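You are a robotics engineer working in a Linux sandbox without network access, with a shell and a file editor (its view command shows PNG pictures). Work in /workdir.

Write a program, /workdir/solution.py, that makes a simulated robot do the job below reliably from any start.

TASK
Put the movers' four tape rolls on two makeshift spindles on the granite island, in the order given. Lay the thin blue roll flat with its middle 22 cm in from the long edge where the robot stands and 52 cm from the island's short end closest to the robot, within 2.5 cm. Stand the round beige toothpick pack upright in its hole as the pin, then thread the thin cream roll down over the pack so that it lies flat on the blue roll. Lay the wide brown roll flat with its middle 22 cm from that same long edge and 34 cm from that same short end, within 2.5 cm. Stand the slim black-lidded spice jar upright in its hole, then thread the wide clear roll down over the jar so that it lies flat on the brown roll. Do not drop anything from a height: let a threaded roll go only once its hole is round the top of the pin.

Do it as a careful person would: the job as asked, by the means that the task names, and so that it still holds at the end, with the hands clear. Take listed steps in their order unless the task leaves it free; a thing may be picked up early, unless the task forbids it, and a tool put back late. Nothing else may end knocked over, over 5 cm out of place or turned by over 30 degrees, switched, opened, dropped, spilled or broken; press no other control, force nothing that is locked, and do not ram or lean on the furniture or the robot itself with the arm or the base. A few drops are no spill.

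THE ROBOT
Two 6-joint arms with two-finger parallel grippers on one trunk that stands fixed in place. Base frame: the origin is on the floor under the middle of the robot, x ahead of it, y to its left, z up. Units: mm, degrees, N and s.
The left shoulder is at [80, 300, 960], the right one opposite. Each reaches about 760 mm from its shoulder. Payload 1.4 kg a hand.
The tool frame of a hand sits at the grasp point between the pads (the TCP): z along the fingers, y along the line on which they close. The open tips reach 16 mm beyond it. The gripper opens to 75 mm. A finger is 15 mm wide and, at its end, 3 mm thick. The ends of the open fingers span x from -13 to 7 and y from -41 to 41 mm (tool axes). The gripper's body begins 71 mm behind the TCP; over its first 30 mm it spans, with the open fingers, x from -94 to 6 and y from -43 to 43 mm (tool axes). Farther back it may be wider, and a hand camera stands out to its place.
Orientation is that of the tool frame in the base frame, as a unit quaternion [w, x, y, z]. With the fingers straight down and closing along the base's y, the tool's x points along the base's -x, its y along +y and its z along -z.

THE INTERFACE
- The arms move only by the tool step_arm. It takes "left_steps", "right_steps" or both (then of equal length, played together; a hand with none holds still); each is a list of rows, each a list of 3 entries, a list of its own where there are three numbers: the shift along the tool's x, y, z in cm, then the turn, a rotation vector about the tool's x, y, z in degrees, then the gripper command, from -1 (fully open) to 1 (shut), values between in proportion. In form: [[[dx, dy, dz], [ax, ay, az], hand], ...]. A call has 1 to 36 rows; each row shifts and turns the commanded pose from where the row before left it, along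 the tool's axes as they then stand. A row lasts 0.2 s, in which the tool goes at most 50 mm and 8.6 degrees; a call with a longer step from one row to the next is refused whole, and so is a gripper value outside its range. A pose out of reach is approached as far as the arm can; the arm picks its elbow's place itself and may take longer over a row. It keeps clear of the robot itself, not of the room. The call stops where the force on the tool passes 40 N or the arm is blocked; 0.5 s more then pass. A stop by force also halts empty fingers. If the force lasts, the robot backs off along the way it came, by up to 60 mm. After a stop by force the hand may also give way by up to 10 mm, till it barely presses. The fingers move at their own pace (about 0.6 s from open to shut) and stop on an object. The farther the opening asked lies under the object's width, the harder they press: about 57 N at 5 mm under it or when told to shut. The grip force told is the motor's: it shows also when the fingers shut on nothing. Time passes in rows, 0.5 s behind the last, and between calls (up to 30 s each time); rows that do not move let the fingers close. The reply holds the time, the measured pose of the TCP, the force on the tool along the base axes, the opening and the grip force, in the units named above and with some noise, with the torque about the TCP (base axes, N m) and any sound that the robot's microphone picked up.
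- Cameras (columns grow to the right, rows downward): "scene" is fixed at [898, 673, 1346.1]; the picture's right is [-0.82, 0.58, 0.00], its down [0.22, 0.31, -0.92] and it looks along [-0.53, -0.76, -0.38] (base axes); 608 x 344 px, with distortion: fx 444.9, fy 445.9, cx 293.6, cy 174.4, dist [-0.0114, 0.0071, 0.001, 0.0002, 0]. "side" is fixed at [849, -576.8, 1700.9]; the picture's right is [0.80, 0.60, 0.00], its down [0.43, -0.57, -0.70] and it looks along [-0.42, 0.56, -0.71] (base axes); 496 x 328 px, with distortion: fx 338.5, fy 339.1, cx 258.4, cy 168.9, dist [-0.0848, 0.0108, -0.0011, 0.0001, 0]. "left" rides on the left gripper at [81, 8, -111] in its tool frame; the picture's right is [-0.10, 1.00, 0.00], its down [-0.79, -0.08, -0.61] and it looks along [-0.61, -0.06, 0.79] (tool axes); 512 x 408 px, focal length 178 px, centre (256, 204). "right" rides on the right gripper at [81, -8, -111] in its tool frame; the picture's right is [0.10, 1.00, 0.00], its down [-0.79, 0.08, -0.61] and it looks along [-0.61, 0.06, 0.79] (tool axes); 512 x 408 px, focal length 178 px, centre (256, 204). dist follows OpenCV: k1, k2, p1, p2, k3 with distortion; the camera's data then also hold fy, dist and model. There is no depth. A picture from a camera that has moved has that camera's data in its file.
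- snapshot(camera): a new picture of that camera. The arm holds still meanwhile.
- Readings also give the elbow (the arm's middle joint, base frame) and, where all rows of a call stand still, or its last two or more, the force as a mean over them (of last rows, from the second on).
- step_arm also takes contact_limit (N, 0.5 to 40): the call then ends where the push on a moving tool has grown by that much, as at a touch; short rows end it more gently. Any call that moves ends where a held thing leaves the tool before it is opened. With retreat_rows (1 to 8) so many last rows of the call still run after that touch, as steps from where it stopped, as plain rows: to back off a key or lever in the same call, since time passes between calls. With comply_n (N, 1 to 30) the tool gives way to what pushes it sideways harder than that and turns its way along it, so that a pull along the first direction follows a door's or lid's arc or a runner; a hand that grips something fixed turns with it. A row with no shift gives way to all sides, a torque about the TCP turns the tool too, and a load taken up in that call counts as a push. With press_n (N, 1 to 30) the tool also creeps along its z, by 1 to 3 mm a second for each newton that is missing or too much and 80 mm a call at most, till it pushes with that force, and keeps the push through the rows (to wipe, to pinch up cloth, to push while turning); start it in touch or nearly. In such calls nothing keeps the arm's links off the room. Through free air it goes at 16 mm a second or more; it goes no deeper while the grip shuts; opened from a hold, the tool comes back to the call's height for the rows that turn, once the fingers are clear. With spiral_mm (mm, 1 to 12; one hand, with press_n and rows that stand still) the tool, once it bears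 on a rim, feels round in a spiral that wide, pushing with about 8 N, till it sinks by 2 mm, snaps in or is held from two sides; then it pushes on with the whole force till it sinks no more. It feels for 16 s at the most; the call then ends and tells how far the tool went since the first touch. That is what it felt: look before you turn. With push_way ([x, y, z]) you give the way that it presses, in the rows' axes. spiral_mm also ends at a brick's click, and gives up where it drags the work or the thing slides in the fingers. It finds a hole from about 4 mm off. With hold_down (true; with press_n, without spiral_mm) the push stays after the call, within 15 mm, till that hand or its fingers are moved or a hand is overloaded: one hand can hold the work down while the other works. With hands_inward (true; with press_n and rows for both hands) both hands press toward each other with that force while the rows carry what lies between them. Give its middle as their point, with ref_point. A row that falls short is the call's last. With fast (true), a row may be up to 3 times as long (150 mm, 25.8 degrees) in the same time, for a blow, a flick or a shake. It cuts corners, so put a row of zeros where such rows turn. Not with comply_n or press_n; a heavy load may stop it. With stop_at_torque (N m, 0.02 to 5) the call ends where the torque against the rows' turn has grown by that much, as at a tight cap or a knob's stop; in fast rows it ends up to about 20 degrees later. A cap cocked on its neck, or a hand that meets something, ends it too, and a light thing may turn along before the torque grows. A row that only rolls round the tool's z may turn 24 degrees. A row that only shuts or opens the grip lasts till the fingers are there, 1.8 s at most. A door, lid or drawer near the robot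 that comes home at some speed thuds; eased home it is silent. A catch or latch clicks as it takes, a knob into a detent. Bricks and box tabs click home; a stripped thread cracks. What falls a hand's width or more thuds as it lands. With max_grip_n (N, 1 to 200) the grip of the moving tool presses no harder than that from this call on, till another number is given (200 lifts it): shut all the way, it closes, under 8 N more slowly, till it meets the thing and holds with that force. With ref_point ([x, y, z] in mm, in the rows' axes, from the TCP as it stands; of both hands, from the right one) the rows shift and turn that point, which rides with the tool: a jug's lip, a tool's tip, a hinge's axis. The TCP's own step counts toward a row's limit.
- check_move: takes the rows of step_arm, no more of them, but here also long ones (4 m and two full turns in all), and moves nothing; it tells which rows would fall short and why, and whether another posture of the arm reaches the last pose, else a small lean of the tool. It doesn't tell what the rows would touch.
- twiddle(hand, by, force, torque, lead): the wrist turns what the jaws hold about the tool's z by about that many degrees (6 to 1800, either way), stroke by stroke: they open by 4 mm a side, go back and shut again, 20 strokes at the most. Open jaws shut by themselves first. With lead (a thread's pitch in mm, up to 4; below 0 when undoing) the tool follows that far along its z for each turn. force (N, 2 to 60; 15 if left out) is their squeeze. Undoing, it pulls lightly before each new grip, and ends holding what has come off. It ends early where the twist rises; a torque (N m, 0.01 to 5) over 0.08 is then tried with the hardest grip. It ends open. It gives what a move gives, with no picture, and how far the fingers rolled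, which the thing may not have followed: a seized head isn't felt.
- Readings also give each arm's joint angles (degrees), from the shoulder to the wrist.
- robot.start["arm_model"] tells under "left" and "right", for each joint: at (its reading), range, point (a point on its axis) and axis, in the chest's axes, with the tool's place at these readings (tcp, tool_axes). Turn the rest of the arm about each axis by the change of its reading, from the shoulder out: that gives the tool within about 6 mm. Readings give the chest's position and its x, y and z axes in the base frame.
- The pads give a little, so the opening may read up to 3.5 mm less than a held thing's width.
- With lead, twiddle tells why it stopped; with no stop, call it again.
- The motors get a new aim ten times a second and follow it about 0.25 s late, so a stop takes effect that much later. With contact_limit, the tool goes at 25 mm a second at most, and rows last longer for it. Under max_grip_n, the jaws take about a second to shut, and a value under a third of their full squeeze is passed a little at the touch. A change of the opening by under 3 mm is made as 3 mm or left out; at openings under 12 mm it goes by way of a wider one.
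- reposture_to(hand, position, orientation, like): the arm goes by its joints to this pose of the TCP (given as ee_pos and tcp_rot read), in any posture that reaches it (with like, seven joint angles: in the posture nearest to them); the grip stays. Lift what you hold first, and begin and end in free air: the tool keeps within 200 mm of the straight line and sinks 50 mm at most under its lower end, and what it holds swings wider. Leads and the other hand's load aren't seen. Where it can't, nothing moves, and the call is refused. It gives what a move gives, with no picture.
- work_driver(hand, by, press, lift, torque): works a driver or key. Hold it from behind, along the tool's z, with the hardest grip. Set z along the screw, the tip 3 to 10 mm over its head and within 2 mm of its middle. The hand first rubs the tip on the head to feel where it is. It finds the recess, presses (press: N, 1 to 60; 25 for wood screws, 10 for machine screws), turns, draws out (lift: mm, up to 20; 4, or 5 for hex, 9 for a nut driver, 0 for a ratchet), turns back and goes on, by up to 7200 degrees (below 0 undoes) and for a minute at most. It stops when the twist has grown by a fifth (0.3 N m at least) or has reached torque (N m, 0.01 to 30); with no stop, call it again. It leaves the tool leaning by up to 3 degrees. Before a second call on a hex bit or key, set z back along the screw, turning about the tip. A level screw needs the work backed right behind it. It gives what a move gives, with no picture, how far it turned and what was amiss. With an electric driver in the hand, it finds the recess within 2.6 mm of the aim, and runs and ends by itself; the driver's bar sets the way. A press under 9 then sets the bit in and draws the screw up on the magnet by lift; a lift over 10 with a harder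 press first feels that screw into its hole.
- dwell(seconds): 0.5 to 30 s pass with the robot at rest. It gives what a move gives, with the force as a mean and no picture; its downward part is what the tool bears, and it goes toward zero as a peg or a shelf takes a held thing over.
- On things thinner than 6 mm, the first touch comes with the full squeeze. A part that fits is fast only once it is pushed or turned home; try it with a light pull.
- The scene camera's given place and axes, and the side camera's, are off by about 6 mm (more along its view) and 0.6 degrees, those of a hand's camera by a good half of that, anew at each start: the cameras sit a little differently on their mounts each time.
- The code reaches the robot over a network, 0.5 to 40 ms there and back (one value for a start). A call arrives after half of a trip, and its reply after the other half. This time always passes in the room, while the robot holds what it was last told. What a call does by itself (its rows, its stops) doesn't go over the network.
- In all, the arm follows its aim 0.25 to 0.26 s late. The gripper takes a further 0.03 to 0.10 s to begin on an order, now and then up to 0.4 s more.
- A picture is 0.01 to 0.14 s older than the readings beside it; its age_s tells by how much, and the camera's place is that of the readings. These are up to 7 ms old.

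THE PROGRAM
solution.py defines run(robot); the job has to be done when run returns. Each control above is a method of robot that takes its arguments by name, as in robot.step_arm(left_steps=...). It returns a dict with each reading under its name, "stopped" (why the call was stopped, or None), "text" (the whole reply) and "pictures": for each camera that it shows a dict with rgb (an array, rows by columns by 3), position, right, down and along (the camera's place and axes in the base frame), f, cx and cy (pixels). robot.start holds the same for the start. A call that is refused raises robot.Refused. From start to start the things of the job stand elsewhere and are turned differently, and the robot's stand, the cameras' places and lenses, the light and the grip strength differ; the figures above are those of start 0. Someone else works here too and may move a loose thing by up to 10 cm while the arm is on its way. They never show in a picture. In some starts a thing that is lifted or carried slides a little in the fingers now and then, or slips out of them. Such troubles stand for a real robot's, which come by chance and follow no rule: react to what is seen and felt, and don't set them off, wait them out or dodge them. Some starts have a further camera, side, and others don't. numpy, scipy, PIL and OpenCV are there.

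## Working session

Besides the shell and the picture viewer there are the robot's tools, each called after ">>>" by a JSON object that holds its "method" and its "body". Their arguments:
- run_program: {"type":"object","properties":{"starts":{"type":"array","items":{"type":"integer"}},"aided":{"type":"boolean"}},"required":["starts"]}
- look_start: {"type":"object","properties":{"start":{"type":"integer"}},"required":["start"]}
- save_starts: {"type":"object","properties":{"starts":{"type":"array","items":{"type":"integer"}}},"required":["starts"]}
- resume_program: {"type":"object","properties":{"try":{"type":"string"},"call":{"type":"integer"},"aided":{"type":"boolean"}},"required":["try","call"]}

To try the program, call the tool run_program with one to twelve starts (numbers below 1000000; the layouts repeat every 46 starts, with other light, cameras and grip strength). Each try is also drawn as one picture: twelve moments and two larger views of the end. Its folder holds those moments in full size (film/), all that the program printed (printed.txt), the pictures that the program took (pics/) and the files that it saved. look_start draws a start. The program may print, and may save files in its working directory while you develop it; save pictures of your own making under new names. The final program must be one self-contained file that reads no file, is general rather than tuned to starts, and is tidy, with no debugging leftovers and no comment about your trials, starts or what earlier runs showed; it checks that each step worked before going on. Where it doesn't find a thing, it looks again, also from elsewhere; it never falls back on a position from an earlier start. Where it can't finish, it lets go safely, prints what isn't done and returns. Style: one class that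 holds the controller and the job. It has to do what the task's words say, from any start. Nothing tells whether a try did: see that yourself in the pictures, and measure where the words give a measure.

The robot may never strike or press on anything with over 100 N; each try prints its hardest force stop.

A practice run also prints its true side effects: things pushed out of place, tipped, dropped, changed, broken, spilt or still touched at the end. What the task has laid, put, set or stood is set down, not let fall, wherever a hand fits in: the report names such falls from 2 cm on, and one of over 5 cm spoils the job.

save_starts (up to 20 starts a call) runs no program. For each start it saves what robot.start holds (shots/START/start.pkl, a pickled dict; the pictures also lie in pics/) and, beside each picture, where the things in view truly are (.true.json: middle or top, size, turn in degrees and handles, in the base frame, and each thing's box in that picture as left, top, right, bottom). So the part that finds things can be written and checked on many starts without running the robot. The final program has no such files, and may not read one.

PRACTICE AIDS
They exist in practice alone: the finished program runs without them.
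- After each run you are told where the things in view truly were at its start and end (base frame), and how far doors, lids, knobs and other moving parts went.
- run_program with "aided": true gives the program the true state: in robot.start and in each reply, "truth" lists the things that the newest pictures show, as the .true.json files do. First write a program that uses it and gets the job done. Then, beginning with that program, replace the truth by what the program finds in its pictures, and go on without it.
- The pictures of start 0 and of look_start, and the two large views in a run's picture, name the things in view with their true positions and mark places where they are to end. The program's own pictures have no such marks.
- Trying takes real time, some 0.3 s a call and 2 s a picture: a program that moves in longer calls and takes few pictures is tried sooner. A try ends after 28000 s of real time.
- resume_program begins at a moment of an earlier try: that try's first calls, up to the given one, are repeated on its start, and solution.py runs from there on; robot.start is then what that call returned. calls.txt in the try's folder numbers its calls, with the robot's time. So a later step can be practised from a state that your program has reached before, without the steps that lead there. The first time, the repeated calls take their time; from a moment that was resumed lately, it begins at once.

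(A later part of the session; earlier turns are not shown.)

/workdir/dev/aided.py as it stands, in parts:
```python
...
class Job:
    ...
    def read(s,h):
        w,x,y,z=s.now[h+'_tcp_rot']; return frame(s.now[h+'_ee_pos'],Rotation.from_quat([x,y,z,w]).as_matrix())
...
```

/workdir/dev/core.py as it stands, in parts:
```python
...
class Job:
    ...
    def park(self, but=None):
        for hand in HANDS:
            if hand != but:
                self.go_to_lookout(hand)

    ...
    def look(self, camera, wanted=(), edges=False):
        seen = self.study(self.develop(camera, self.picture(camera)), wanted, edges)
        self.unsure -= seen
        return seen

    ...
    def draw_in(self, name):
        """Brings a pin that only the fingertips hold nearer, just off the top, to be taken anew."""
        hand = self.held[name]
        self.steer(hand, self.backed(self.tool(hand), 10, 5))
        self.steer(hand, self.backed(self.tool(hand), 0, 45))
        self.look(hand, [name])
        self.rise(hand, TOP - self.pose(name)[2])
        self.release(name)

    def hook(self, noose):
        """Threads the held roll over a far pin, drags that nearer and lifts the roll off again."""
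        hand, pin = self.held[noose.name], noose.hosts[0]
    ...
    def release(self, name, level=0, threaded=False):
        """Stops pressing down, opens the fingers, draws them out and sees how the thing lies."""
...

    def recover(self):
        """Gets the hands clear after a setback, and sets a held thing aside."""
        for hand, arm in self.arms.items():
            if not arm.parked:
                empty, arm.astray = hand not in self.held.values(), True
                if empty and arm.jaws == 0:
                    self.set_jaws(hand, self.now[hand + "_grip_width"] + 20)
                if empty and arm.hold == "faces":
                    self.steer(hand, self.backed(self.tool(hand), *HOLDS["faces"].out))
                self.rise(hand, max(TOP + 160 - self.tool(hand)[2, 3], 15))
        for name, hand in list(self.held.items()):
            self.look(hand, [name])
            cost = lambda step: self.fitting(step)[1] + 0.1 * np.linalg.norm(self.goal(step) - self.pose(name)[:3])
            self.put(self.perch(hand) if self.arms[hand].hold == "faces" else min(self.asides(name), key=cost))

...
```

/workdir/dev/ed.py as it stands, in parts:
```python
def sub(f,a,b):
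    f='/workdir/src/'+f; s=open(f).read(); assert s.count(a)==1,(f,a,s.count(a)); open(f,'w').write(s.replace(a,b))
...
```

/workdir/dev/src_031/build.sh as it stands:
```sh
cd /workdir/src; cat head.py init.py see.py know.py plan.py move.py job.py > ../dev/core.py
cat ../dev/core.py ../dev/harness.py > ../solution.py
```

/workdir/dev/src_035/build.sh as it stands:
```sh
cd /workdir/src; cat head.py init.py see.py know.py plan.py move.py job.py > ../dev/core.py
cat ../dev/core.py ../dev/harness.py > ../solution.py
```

>>> {"method": "run_program", "body": {"starts": [284,285,286,287,288,289,290,292,295,296,297,298], "aided": false}}

```text
start 284: the program ran to its end; ended at 309 s after 320 calls; force stops 0; side effects: none; picture: runs/036_start284/film.png
truly, at the start (base frame, mm): masking tape roll middle [430.0, -129.0, 926.0], turned -10.0 degrees; near corner of the island top [490.0, 50.0, 914.0], turned -90.0 degrees; toothpick pack middle [650.0, -81.0, 947.0], turned -90.0 degrees; masking tape roll middle [591.0, -245.0, 926.0], turned -3.0 degrees; packing tape roll middle [456.0, 210.0, 938.0], turned 118.0 degrees; paprika jar middle [703.0, 364.0, 964.0], turned 41.0 degrees; packing tape roll middle [570.0, 349.0, 938.0], turned -90.0 degrees; cutlery top drawer middle [549.0, 140.0, 769.0], slid to 0.0 (shut 0.0, open 430.0); toddler drawer middle [547.0, -560.0, 768.0], slid to 0.0 (shut 0.0, open 430.0); drinking glass middle [670.0, -450.0, 969.0], turned -90.0 degrees
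truly, at the end (base frame, mm): masking tape roll middle [553.0, -43.0, 926.0], turned 5.0 degrees; near corner of the island top [490.0, 50.0, 914.0], turned -90.0 degrees; toothpick pack middle [557.0, -43.0, 947.0], turned -84.0 degrees; masking tape roll middle [555.0, -38.0, 950.0], turned 21.0 degrees; packing tape roll middle [553.0, 135.0, 938.0], turned 127.0 degrees; paprika jar middle [555.0, 133.0, 964.0], turned 56.0 degrees; packing tape roll middle [554.0, 129.0, 986.0], turned -120.0 degrees; drinking glass middle [670.0, -450.0, 969.0], turned -90.0 degrees; drinking glass middle [680.0, -550.0, 969.0], turned -90.0 degrees; toddler drawer middle [547.0, -560.0, 768.0], slid to 0.0 (shut 0.0, open 430.0)
truly, parts that move: cutlery top drawer slides from 0 (shut) to 430 (open) mm: 0 at the start, 0 to 0 on the way, 0 at the end; toddler drawer slides from 0 (shut) to 430 (open) mm: 0 at the start, 0 to 0 on the way, 0 at the end; cutlery second drawer slides from 0 (shut) to 430 (open) mm: 0 at the start, 0 to 0 on the way, 0 at the end; wipes tub lid turns from 0 (shut) to 110 (open) degrees: -0 at the start, -0 to -0 on the way, -0 at the end
Setback: the blue is not where it was
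Both spindles are done.
VERDICT

start 285: the program ran to its end; ended at 309 s after 314 calls; force stops 0; side effects: none; picture: runs/036_start285/film.png
truly, at the start (base frame, mm): masking tape roll middle [482.0, -131.0, 926.0], turned -97.0 degrees; near corner of the island top [490.0, 50.0, 914.0], turned -90.0 degrees; toothpick pack middle [650.0, -149.0, 947.0], turned -90.0 degrees; masking tape roll middle [570.0, -259.0, 926.0], turned -90.0 degrees; packing tape roll middle [477.0, 138.0, 938.0], turned 178.0 degrees; paprika jar middle [659.0, 136.0, 964.0], turned -138.0 degrees; packing tape roll middle [561.0, 335.0, 938.0], turned -91.0 degrees; cutlery top drawer middle [549.0, 140.0, 769.0], slid to 0.0 (shut 0.0, open 430.0); toddler drawer middle [547.0, -560.0, 768.0], slid to 0.0 (shut 0.0, open 430.0); drinking glass middle [670.0, -450.0, 969.0], turned -90.0 degrees
truly, at the end (base frame, mm): masking tape roll middle [552.0, -44.0, 926.0], turned -85.0 degrees; near corner of the island top [490.0, 50.0, 914.0], turned -90.0 degrees; toothpick pack middle [556.0, -47.0, 947.0], turned -76.0 degrees; masking tape roll middle [554.0, -42.0, 950.0], turned -65.0 degrees; packing tape roll middle [553.0, 134.0, 938.0], turned -174.0 degrees; paprika jar middle [551.0, 134.0, 964.0], turned -131.0 degrees; packing tape roll middle [549.0, 129.0, 986.0], turned -114.0 degrees; drinking glass middle [670.0, -450.0, 969.0], turned -90.0 degrees; drinking glass middle [680.0, -550.0, 969.0], turned -90.0 degrees; toddler drawer middle [547.0, -560.0, 768.0], slid to 0.0 (shut 0.0, open 430.0)
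truly, parts that move: cutlery top drawer slides from 0 (shut) to 430 (open) mm: 0 at the start, 0 to 0 on the way, 0 at the end; toddler drawer slides from 0 (shut) to 430 (open) mm: 0 at the start, 0 to 0 on the way, 0 at the end; cutlery second drawer slides from 0 (shut) to 430 (open) mm: 0 at the start, 0 to 0 on the way, 0 at the end; wipes tub lid turns from 0 (shut) to 110 (open) degrees: -0 at the start, -0 to -0 on the way, -0 at the end
  REPLY 299 {'stopped': None, 'clock': 294.0, 'left hand out of reach, approached as far as the arm can': "row 1 (row 1: the arm can't take that pose from this posture; short by 0.0 mm and 3.0 degrees)"}
Both spindles are done.
VERDICT

start 286: the program ran to its end; ended at 314 s after 319 calls; force stops 0; side effects: none; picture: runs/036_start286/film.png
truly, at the start (base frame, mm): masking tape roll middle [492.0, -97.0, 926.0], turned 5.0 degrees; near corner of the island top [540.0, 50.0, 914.0], turned -90.0 degrees; toothpick pack middle [700.0, -152.0, 947.0], turned -90.0 degrees; masking tape roll middle [620.0, -262.0, 926.0], turned -90.0 degrees; packing tape roll middle [481.0, 273.0, 938.0], turned 92.0 degrees; paprika jar middle [695.0, 136.0, 964.0], turned 159.0 degrees; packing tape roll middle [632.0, 314.0, 938.0], turned -172.0 degrees; cutlery top drawer middle [599.0, 140.0, 769.0], slid to 0.0 (shut 0.0, open 430.0); toddler drawer middle [597.0, -560.0, 768.0], slid to 0.0 (shut 0.0, open 430.0); drinking glass middle [720.0, -450.0, 969.0], turned -90.0 degrees
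truly, at the end (base frame, mm): masking tape roll middle [602.0, -36.0, 926.0], turned 11.0 degrees; near corner of the island top [540.0, 50.0, 914.0], turned -90.0 degrees; toothpick pack middle [605.0, -41.0, 947.0], turned -78.0 degrees; masking tape roll middle [605.0, -36.0, 950.0], turned -66.0 degrees; packing tape roll middle [593.0, 140.0, 938.0], turned 75.0 degrees; paprika jar middle [592.0, 140.0, 964.0], turned 179.0 degrees; packing tape roll middle [593.0, 137.0, 986.0], turned 167.0 degrees; drinking glass middle [720.0, -450.0, 969.0], turned -90.0 degrees; toddler drawer middle [597.0, -560.0, 768.0], slid to 0.0 (shut 0.0, open 430.0)
truly, parts that move: cutlery top drawer slides from 0 (shut) to 430 (open) mm: 0 at the start, 0 to 0 on the way, 0 at the end; toddler drawer slides from 0 (shut) to 430 (open) mm: 0 at the start, 0 to 0 on the way, 0 at the end; cutlery second drawer slides from 0 (shut) to 430 (open) mm: 0 at the start, 0 to 0 on the way, 0 at the end; wipes tub lid turns from 0 (shut) to 110 (open) degrees: -0 at the start, -0 to -0 on the way, -0 at the end
Both spindles are done.
VERDICT

start 287: the program ran to its end; ended at 275 s after 289 calls; force stops 0; side effects: none; picture: runs/036_start287/film.png
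truly, at the start (base frame, mm): masking tape roll middle [410.0, -102.0, 926.0], turned 46.0 degrees; near corner of the island top [490.0, 50.0, 914.0], turned -90.0 degrees; toothpick pack middle [696.0, -110.0, 947.0], turned -90.0 degrees; masking tape roll middle [616.0, -220.0, 926.0], turned -90.0 degrees; packing tape roll middle [392.0, 190.0, 938.0], turned 58.0 degrees; paprika jar middle [673.0, 178.0, 964.0], turned 27.0 degrees; packing tape roll middle [587.0, 304.0, 938.0], turned 120.0 degrees; cutlery top drawer middle [549.0, 140.0, 769.0], slid to 0.0 (shut 0.0, open 430.0); toddler drawer middle [547.0, -560.0, 768.0], slid to 0.0 (shut 0.0, open 430.0); drinking glass middle [670.0, -450.0, 969.0], turned -90.0 degrees
truly, at the end (base frame, mm): masking tape roll middle [551.0, -39.0, 926.0], turned 40.0 degrees; near corner of the island top [490.0, 50.0, 914.0], turned -90.0 degrees; toothpick pack middle [554.0, -40.0, 947.0], turned -68.0 degrees; masking tape roll middle [552.0, -39.0, 950.0], turned -67.0 degrees; packing tape roll middle [555.0, 136.0, 938.0], turned 63.0 degrees; paprika jar middle [554.0, 136.0, 964.0], turned 19.0 degrees; packing tape roll middle [556.0, 132.0, 986.0], turned 99.0 degrees; drinking glass middle [670.0, -450.0, 969.0], turned -90.0 degrees; drinking glass middle [680.0, -550.0, 969.0], turned -90.0 degrees; toddler drawer middle [547.0, -560.0, 768.0], slid to 0.0 (shut 0.0, open 430.0)
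truly, parts that move: cutlery top drawer slides from 0 (shut) to 430 (open) mm: 0 at the start, 0 to 0 on the way, 0 at the end; toddler drawer slides from 0 (shut) to 430 (open) mm: 0 at the start, 0 to 0 on the way, 0 at the end; wipes tub lid turns from 0 (shut) to 110 (open) degrees: -0 at the start, -0 to -0 on the way, -0 at the end
Both spindles are done.
VERDICT

start 288: the program ran to its end; ended at 310 s after 320 calls; force stops 0; side effects: none; picture: runs/036_start288/film.png
truly, at the start (base frame, mm): masking tape roll middle [425.0, -220.0, 926.0], turned 2.0 degrees; near corner of the island top [540.0, -100.0, 914.0], turned -90.0 degrees; toothpick pack middle [700.0, -195.0, 947.0], turned -90.0 degrees; masking tape roll middle [588.0, -403.0, 926.0], turned 23.0 degrees; packing tape roll middle [469.0, 183.0, 938.0], turned -91.0 degrees; paprika jar middle [731.0, 68.0, 964.0], turned -178.0 degrees; packing tape roll middle [620.0, 235.0, 938.0], turned -90.0 degrees; cutlery top drawer middle [599.0, -10.0, 769.0], slid to 0.0 (shut 0.0, open 430.0)
truly, at the end (base frame, mm): masking tape roll middle [603.0, -193.0, 926.0], turned 5.0 degrees; near corner of the island top [540.0, -100.0, 914.0], turned -90.0 degrees; toothpick pack middle [604.0, -196.0, 947.0], turned -109.0 degrees; masking tape roll middle [604.0, -193.0, 950.0], turned 49.0 degrees; packing tape roll middle [603.0, -14.0, 938.0], turned -107.0 degrees; paprika jar middle [604.0, -17.0, 964.0], turned 172.0 degrees; packing tape roll middle [601.0, -18.0, 986.0], turned -134.0 degrees
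truly, parts that move: cutlery top drawer slides from 0 (shut) to 430 (open) mm: 0 at the start, 0 to 0 on the way, 0 at the end; cutlery second drawer slides from 0 (shut) to 430 (open) mm: 0 at the start, 0 to 0 on the way, 0 at the end; toddler drawer slides from 0 (shut) to 430 (open) mm: 0 at the start, 0 to 0 on the way, 0 at the end
Both spindles are done.
VERDICT

start 289: the program ran to its end; ended at 308 s after 329 calls; force stops 0; side effects: none; picture: runs/036_start289/film.png
truly, at the start (base frame, mm): masking tape roll middle [373.0, -118.0, 926.0], turned 91.0 degrees; near corner of the island top [490.0, 0.0, 914.0], turned -90.0 degrees; toothpick pack middle [650.0, -131.0, 947.0], turned -90.0 degrees; masking tape roll middle [584.0, -235.0, 926.0], turned 87.0 degrees; packing tape roll middle [373.0, 188.0, 938.0], turned 6.0 degrees; paprika jar middle [653.0, 168.0, 964.0], turned -75.0 degrees; packing tape roll middle [570.0, 299.0, 938.0], turned -90.0 degrees; cutlery top drawer middle [549.0, 90.0, 769.0], slid to 0.0 (shut 0.0, open 430.0); toddler drawer middle [547.0, -610.0, 768.0], slid to 0.0 (shut 0.0, open 430.0); drinking glass middle [670.0, -500.0, 969.0], turned -90.0 degrees
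truly, at the end (base frame, mm): masking tape roll middle [553.0, -91.0, 926.0], turned 90.0 degrees; near corner of the island top [490.0, 0.0, 914.0], turned -90.0 degrees; toothpick pack middle [555.0, -92.0, 947.0], turned -83.0 degrees; masking tape roll middle [551.0, -90.0, 950.0], turned 103.0 degrees; packing tape roll middle [552.0, 90.0, 938.0], turned 10.0 degrees; paprika jar middle [554.0, 90.0, 964.0], turned -85.0 degrees; packing tape roll middle [553.0, 87.0, 986.0], turned -116.0 degrees; drinking glass middle [670.0, -500.0, 969.0], turned -90.0 degrees; drinking glass middle [680.0, -600.0, 969.0], turned -90.0 degrees; toddler drawer middle [547.0, -610.0, 768.0], slid to 0.0 (shut 0.0, open 430.0)
truly, parts that move: cutlery top drawer slides from 0 (shut) to 430 (open) mm: 0 at the start, 0 to 0 on the way, 0 at the end; toddler drawer slides from 0 (shut) to 430 (open) mm: 0 at the start, 0 to 0 on the way, 0 at the end; cutlery second drawer slides from 0 (shut) to 430 (open) mm: 0 at the start, 0 to 0 on the way, 0 at the end; wipes tub lid turns from 0 (shut) to 110 (open) degrees: -0 at the start, -0 to -0 on the way, -0 at the end
Setback: the brown is not where it was
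Both spindles are done.
VERDICT

start 290: the program ran to its end; ended at 374 s after 375 calls; force stops 0; side effects: none; picture: runs/036_start290/film.png
truly, at the start (base frame, mm): masking tape roll middle [467.0, -214.0, 926.0], turned 172.0 degrees; near corner of the island top [540.0, -100.0, 914.0], turned -90.0 degrees; toothpick pack middle [700.0, -202.0, 947.0], turned -90.0 degrees; masking tape roll middle [624.0, -354.0, 926.0], turned 65.0 degrees; packing tape roll middle [453.0, 89.0, 938.0], turned 164.0 degrees; paprika jar middle [781.0, 175.0, 964.0], turned 58.0 degrees; packing tape roll middle [620.0, 228.0, 938.0], turned -90.0 degrees; cutlery top drawer middle [599.0, -10.0, 769.0], slid to 0.0 (shut 0.0, open 430.0)
truly, at the end (base frame, mm): masking tape roll middle [599.0, -192.0, 926.0], turned 158.0 degrees; near corner of the island top [540.0, -100.0, 914.0], turned -90.0 degrees; toothpick pack middle [600.0, -193.0, 947.0], turned -106.0 degrees; masking tape roll middle [598.0, -189.0, 950.0], turned 82.0 degrees; packing tape roll middle [596.0, -17.0, 938.0], turned 150.0 degrees; paprika jar middle [598.0, -17.0, 964.0], turned 37.0 degrees; packing tape roll middle [597.0, -25.0, 986.0], turned -134.0 degrees
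truly, parts that move: cutlery top drawer slides from 0 (shut) to 430 (open) mm: 0 at the start, 0 to 0 on the way, 0 at the end; toddler drawer slides from 0 (shut) to 430 (open) mm: 0 at the start, 0 to 0 on the way, 0 at the end; cutlery second drawer slides from 0 (shut) to 430 (open) mm: 0 at the start, 0 to 0 on the way, 0 at the end
PICK clear left cost 50 
Both spindles are done.
VERDICT

start 292: the program ran to its end; ended at 341 s after 349 calls; force stops 0; side effects: none; picture: runs/036_start292/film.png
truly, at the start (base frame, mm): masking tape roll middle [493.0, -284.0, 926.0], turned 5.0 degrees; near corner of the island top [490.0, -150.0, 914.0], turned -90.0 degrees; toothpick pack middle [650.0, -281.0, 947.0], turned -90.0 degrees; masking tape roll middle [593.0, -446.0, 926.0], turned 19.0 degrees; packing tape roll middle [503.0, -8.0, 938.0], turned 38.0 degrees; paprika jar middle [758.0, 85.0, 964.0], turned -11.0 degrees; packing tape roll middle [570.0, 149.0, 938.0], turned -90.0 degrees
truly, at the end (base frame, mm): masking tape roll middle [554.0, -246.0, 926.0], turned 27.0 degrees; near corner of the island top [490.0, -150.0, 914.0], turned -90.0 degrees; toothpick pack middle [557.0, -246.0, 947.0], turned -86.0 degrees; masking tape roll middle [559.0, -242.0, 950.0], turned 33.0 degrees; packing tape roll middle [553.0, -66.0, 938.0], turned 16.0 degrees; paprika jar middle [554.0, -68.0, 964.0], turned -30.0 degrees; packing tape roll middle [554.0, -72.0, 986.0], turned -126.0 degrees; drinking glass middle [670.0, -650.0, 969.0], turned -90.0 degrees
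truly, parts that move: cutlery top drawer slides from 0 (shut) to 430 (open) mm: 0 at the start, 0 to 0 on the way, 0 at the end; cutlery second drawer slides from 0 (shut) to 430 (open) mm: 0 at the start, 0 to 0 on the way, 0 at the end; wipes tub lid turns from 0 (shut) to 110 (open) degrees: -0 at the start, -0 to -0 on the way, -0 at the end; toddler drawer slides from 0 (shut) to 430 (open) mm: 0 at the start, 0 to 0 on the way, 0 at the end
PICK clear left cost 51 
Both spindles are done.
VERDICT

start 295: the program ran to its end; ended at 308 s after 314 calls; force stops 0; side effects: none; picture: runs/036_start295/film.png
truly, at the start (base frame, mm): masking tape roll middle [371.0, -126.0, 926.0], turned -82.0 degrees; near corner of the island top [490.0, -50.0, 914.0], turned -90.0 degrees; toothpick pack middle [650.0, -162.0, 947.0], turned -90.0 degrees; masking tape roll middle [595.0, -353.0, 926.0], turned 55.0 degrees; packing tape roll middle [418.0, 161.0, 938.0], turned -167.0 degrees; paprika jar middle [677.0, 256.0, 964.0], turned 157.0 degrees; packing tape roll middle [570.0, 268.0, 938.0], turned -90.0 degrees; cutlery top drawer middle [549.0, 40.0, 769.0], slid to 0.0 (shut 0.0, open 430.0); drinking glass middle [670.0, -550.0, 969.0], turned -90.0 degrees
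truly, at the end (base frame, mm): masking tape roll middle [554.0, -144.0, 926.0], turned -91.0 degrees; near corner of the island top [490.0, -50.0, 914.0], turned -90.0 degrees; toothpick pack middle [554.0, -142.0, 947.0], turned -85.0 degrees; masking tape roll middle [551.0, -139.0, 950.0], turned 83.0 degrees; packing tape roll middle [552.0, 37.0, 938.0], turned -176.0 degrees; paprika jar middle [554.0, 36.0, 964.0], turned 133.0 degrees; packing tape roll middle [553.0, 34.0, 986.0], turned -117.0 degrees; drinking glass middle [670.0, -550.0, 969.0], turned -90.0 degrees; drinking glass middle [680.0, -650.0, 969.0], turned -90.0 degrees
truly, parts that move: cutlery top drawer slides from 0 (shut) to 430 (open) mm: 0 at the start, 0 to 0 on the way, 0 at the end; cutlery second drawer slides from 0 (shut) to 430 (open) mm: 0 at the start, 0 to 0 on the way, 0 at the end; wipes tub lid turns from 0 (shut) to 110 (open) degrees: -0 at the start, -0 to -0 on the way, -0 at the end; toddler drawer slides from 0 (shut) to 430 (open) mm: 0 at the start, 0 to 0 on the way, 0 at the end
Both spindles are done.
VERDICT

start 296: the program ran to its end; ended at 288 s after 292 calls; force stops 0; side effects: none; picture: runs/036_start296/film.png
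truly, at the start (base frame, mm): masking tape roll middle [441.0, -70.0, 926.0], turned -178.0 degrees; near corner of the island top [540.0, 100.0, 914.0], turned -90.0 degrees; toothpick pack middle [700.0, -89.0, 947.0], turned -90.0 degrees; masking tape roll middle [577.0, -173.0, 926.0], turned -99.0 degrees; packing tape roll middle [455.0, 178.0, 938.0], turned -107.0 degrees; paprika jar middle [742.0, 152.0, 964.0], turned -105.0 degrees; packing tape roll middle [517.0, 334.0, 938.0], turned -87.0 degrees; cutlery top drawer middle [599.0, 190.0, 769.0], slid to 0.0 (shut 0.0, open 430.0); toddler drawer middle [597.0, -510.0, 768.0], slid to 0.0 (shut 0.0, open 430.0); drinking glass middle [720.0, -400.0, 969.0], turned -90.0 degrees
truly, at the end (base frame, mm): masking tape roll middle [601.0, 7.0, 926.0], turned 177.0 degrees; near corner of the island top [540.0, 100.0, 914.0], turned -90.0 degrees; toothpick pack middle [606.0, 8.0, 947.0], turned -59.0 degrees; masking tape roll middle [604.0, 13.0, 950.0], turned -74.0 degrees; packing tape roll middle [603.0, 184.0, 938.0], turned -105.0 degrees; paprika jar middle [602.0, 183.0, 964.0], turned -75.0 degrees; packing tape roll middle [602.0, 178.0, 986.0], turned -104.0 degrees; drinking glass middle [720.0, -400.0, 969.0], turned -90.0 degrees; drinking glass middle [730.0, -500.0, 969.0], turned -90.0 degrees; toddler drawer middle [597.0, -510.0, 768.0], slid to 0.0 (shut 0.0, open 430.0)
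truly, parts that move: cutlery top drawer slides from 0 (shut) to 430 (open) mm: 0 at the start, 0 to 0 on the way, 0 at the end; toddler drawer slides from 0 (shut) to 430 (open) mm: 0 at the start, 0 to 0 on the way, 0 at the end; wipes tub lid turns from 0 (shut) to 110 (open) degrees: -0 at the start, -0 to -0 on the way, -0 at the end
Both spindles are done.
VERDICT

start 297: the program ran to its end; ended at 312 s after 318 calls; force stops 0; side effects: none; picture: runs/036_start297/film.png
truly, at the start (base frame, mm): masking tape roll middle [450.0, -141.0, 926.0], turned -90.0 degrees; near corner of the island top [490.0, 150.0, 914.0], turned -90.0 degrees; toothpick pack middle [650.0, -71.0, 947.0], turned -90.0 degrees; masking tape roll middle [570.0, -181.0, 926.0], turned -90.0 degrees; packing tape roll middle [436.0, 190.0, 938.0], turned 71.0 degrees; paprika jar middle [670.0, 328.0, 964.0], turned 114.0 degrees; packing tape roll middle [589.0, 457.0, 938.0], turned 69.0 degrees; cutlery top drawer middle [549.0, 240.0, 769.0], slid to 0.0 (shut 0.0, open 430.0); toddler drawer middle [547.0, -460.0, 768.0], slid to 0.0 (shut 0.0, open 430.0)
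truly, at the end (base frame, mm): masking tape roll middle [554.0, 57.0, 926.0], turned -66.0 degrees; near corner of the island top [490.0, 150.0, 914.0], turned -90.0 degrees; toothpick pack middle [554.0, 58.0, 947.0], turned -65.0 degrees; masking tape roll middle [550.0, 59.0, 950.0], turned -68.0 degrees; packing tape roll middle [553.0, 235.0, 938.0], turned 74.0 degrees; paprika jar middle [556.0, 235.0, 964.0], turned 105.0 degrees; packing tape roll middle [556.0, 232.0, 986.0], turned 43.0 degrees; drinking glass middle [670.0, -350.0, 969.0], turned -90.0 degrees; drinking glass middle [680.0, -450.0, 969.0], turned -90.0 degrees; toddler drawer middle [547.0, -460.0, 768.0], slid to 0.0 (shut 0.0, open 430.0); permanent marker middle [628.0, -642.0, 923.0], turned -177.0 degrees; cutlery top drawer middle [549.0, 240.0, 769.0], slid to 0.0 (shut 0.0, open 430.0); marker cap middle [632.0, -696.0, 922.0], turned -177.0 degrees
truly, parts that move: cutlery top drawer slides from 0 (shut) to 430 (open) mm: 0 at the start, 0 to 0 on the way, 0 at the end; toddler drawer slides from 0 (shut) to 430 (open) mm: 0 at the start, 0 to 0 on the way, 0 at the end; wipes tub lid turns from 0 (shut) to 110 (open) degrees: -0 at the start, -0 to -0 on the way, -0 at the end; cutlery second drawer slides from 0 (shut) to 430 (open) mm: 0 at the start, 0 to 0 on the way, 0 at the end
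Setback: the blue is not where it was
Both spindles are done.
VERDICT

start 298: the program ran to its end; ended at 310 s after 320 calls; force stops 0; side effects: none; picture: runs/036_start298/film.png
truly, at the start (base frame, mm): masking tape roll middle [523.0, -32.0, 926.0], turned -93.0 degrees; near corner of the island top [540.0, 50.0, 914.0], turned -90.0 degrees; toothpick pack middle [700.0, -78.0, 947.0], turned -90.0 degrees; masking tape roll middle [635.0, -213.0, 926.0], turned -149.0 degrees; packing tape roll middle [451.0, 217.0, 938.0], turned 106.0 degrees; paprika jar middle [684.0, 258.0, 964.0], turned -175.0 degrees; packing tape roll middle [620.0, 352.0, 938.0], turned -90.0 degrees; cutlery top drawer middle [599.0, 140.0, 769.0], slid to 0.0 (shut 0.0, open 430.0); toddler drawer middle [597.0, -560.0, 768.0], slid to 0.0 (shut 0.0, open 430.0); drinking glass middle [720.0, -450.0, 969.0], turned -90.0 degrees
truly, at the end (base frame, mm): masking tape roll middle [602.0, -41.0, 926.0], turned -100.0 degrees; near corner of the island top [540.0, 50.0, 914.0], turned -90.0 degrees; toothpick pack middle [607.0, -42.0, 947.0], turned -84.0 degrees; masking tape roll middle [604.0, -40.0, 950.0], turned -122.0 degrees; packing tape roll middle [602.0, 140.0, 938.0], turned 117.0 degrees; paprika jar middle [600.0, 139.0, 964.0], turned 173.0 degrees; packing tape roll middle [601.0, 136.0, 986.0], turned -112.0 degrees; drinking glass middle [720.0, -450.0, 969.0], turned -90.0 degrees
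truly, parts that move: cutlery top drawer slides from 0 (shut) to 430 (open) mm: 0 at the start, 0 to 0 on the way, 0 at the end; toddler drawer slides from 0 (shut) to 430 (open) mm: 0 at the start, 0 to 0 on the way, 0 at the end; wipes tub lid turns from 0 (shut) to 110 (open) degrees: -0 at the start, -0 to -0 on the way, -0 at the end; cutlery second drawer slides from 0 (shut) to 430 (open) mm: 0 at the start, 0 to 0 on the way, 0 at the end
Setback: the brown is not where it was
Both spindles are done.
VERDICT
```

```bash
cd /workdir/src; export OMP_NUM_THREADS=1; PYTHONPATH=../dev python - <<'E'
from ed import *
sub('job.py','''    def recover(self):
        """Gets the hands clear after a setback, and sets a held thing aside."""
        for hand, arm in self.arms.items():
''','''    def back_off(self):
        """Lifts the hands clear from wherever a setback has left them."""
        for hand, arm in self.arms.items():
''')
sub('job.py','''15))
        for name, hand in list(self.held.items()):
            self.look(hand, [name])
''','''15))

    def recover(self):
        """Gets the hands clear after a setback, and sets a held thing aside."""
        self.back_off()
        for name, hand in list(self.held.items()):
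            self.look(hand, [name])
''')
sub('job.py','''                self.release(name)
        self.park()
''','''                self.release(name)
        self.back_off()
        self.park()
''')
E
sh build.sh; cp ../dev/core.py ../solution.py; cp -r /workdir/src /workdir/dev/src_037; cd ..; python -c "import ast;ast.parse(open('solution.py').read())"; wc -l solution.py; grep -n "open(\|truth\|pickle\|Dev\|note(" solution.py; sed -n '/    def release/,$p' solution.py; grep -n "#" solution.py | cut -c1-150
```

```text
1278 solution.py
    def release(self, name, level=0, threaded=False):
        """Stops pressing down, opens the fingers, draws them out and sees how the thing lies."""
        hand = self.held[name]
        arm, foot = self.arms[hand], np.r_[self.pose(name)[:2], TOP + level]
        hold, resting = HOLDS[arm.hold], self.backed(self.tool(hand), foot[2] - self.pose(name)[2])
        pressing = (self.reading(hand) - arm.aim)[2, 3]
        if pressing > 12:
            self.move(hand, [frame((pressing - 5) * UP) @ arm.aim], 10)
        del self.held[name]
        self.assume(name, np.r_[foot, UP], [5, 5, 5, 0.07, 0.07, 0])
        self.unsure.add(name)
        self.set_jaws(hand, self.now[hand + "_grip_width"] + (7 if threaded else hold.loose))
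        if arm.hold == "faces":
            self.steer(hand, resting)  # The unloaded hand springs up, and its lower finger would drag the roll.
        self.steer(hand, self.backed(self.tool(hand), *hold.out), stride=25)
        self.travel(hand, self.backed(self.tool(hand), 20, 45))
        if name in self.look(hand, [name]) and self.done(name):
            self.stand(name, np.r_[self.pose(name)[:2], foot[2]], 2.5)

    def back_off(self):
        """Lifts the hands clear from wherever a setback has left them."""
        for hand, arm in self.arms.items():
            if not arm.parked:
                empty, arm.astray = hand not in self.held.values(), True
                if empty and arm.jaws == 0:
                    self.set_jaws(hand, self.now[hand + "_grip_width"] + 20)
                if empty and arm.hold == "faces":
                    self.steer(hand, self.backed(self.tool(hand), *HOLDS["faces"].out))
                self.rise(hand, max(TOP + 160 - self.tool(hand)[2, 3], 15))

    def recover(self):
        """Gets the hands clear after a setback, and sets a held thing aside."""
        self.back_off()
        for name, hand in list(self.held.items()):
            self.look(hand, [name])
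            cost = lambda step: self.fitting(step)[1] + 0.1 * np.linalg.norm(self.goal(step) - self.pose(name)[:3])
            self.put(self.perch(hand) if self.arms[hand].hold == "faces" else min(self.asides(name), key=cost))

    def work(self):
        """Carries things till every step holds, also after a last look with the hands clear."""
        checked, troubled = False, False
        for _ in range(30):
            try:
                if troubled:
                    self.recover()
                troubled = False
                self.survey()
                step = next((step for step in STEPS.values() if not self.done(step.name)), None)
                if step:
                    checked = False
                    self.carry(self.choose(step))
                elif checked:
                    return self.park()
                else:
                    checked, self.unsure = True, {name for name in THINGS if THINGS[name].hole}
            except RuntimeError as trouble:
                print("Setback:", trouble)
                troubled = True
                self.setbacks.append(str(trouble))
                if self.setbacks.count(str(trouble)) > 4:
                    raise

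    def let_go(self):
        """Lowers whatever is still held till it touches, and takes the hands away."""
        for name, hand in list(self.held.items()):
            with contextlib.suppress(RuntimeError):
                down = frame((TOP - 5 - self.pose(name)[2]) * UP) @ self.arms[hand].aim
                self.move(hand, [self.reachable(hand, down)], 5, contact_limit=15)
            if name in self.held:
                self.release(name)
        self.back_off()
        self.park()

    def run(self):
        for phase in (self.begin, self.work, self.let_go):
            try:
                phase()
            except (RuntimeError, LookupError, ValueError, self.robot.Refused) as trouble:
                print("Stopped:", trouble)
        left = [step.task for name, step in STEPS.items() if not self.done(name)]
        print("Not done: " + "; ".join(left) if left else "Both spindles are done.")


def run(robot):
    Job(robot).run()
24:# The island's edges: a point counted from the corner, and the direction with the top on its right.
27:# Mean and spread of log brightness, warmth, tint and upright stripes, with the granite's colour as zero.
98:# A roll is held by its wall and a pin by its body. A roll that overhangs another can be held by its faces, as a
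99:# hook for a pin that is out of reach. Per hold: the jaws' openings for taking and for putting, how much they open
100:# to let go, and the way in and out as offsets (up, back).
107:# One finger's outline as the hand camera sees it, in tool axes with y counted from the pad.
111:# Balls round the hand (x, y, z, radius in tool axes): one finger, counted from its pad, and the rest.
119:FAR = 715  # Up to this far from its first joint, an arm takes a pin with ease.
120:SPARE = 7  # Nearer than this to its full stretch, the soft arm cannot be steered.
122:# Where the left hand waits and where else it looks from: place, heading and tilt. The right one mirrors it.
257:    # ---- Pictures
347:    # ---- Fitting one thing in one picture; poses are in the camera's frame
487:    # ---- The filter
614:    # ---- Looking
693:    # ---- Planning; `tools` are true frames of a hand, `aims` are frames as its motors read them
912:    # ---- Moving
1018:    # ---- The job
1131:        self.rise(hand, 5)  # Takes up the joints' friction, or the hand would dip as it draws back.
1207:            self.steer(hand, resting)  # The unloaded hand springs up, and its lower finger would drag the roll.
```

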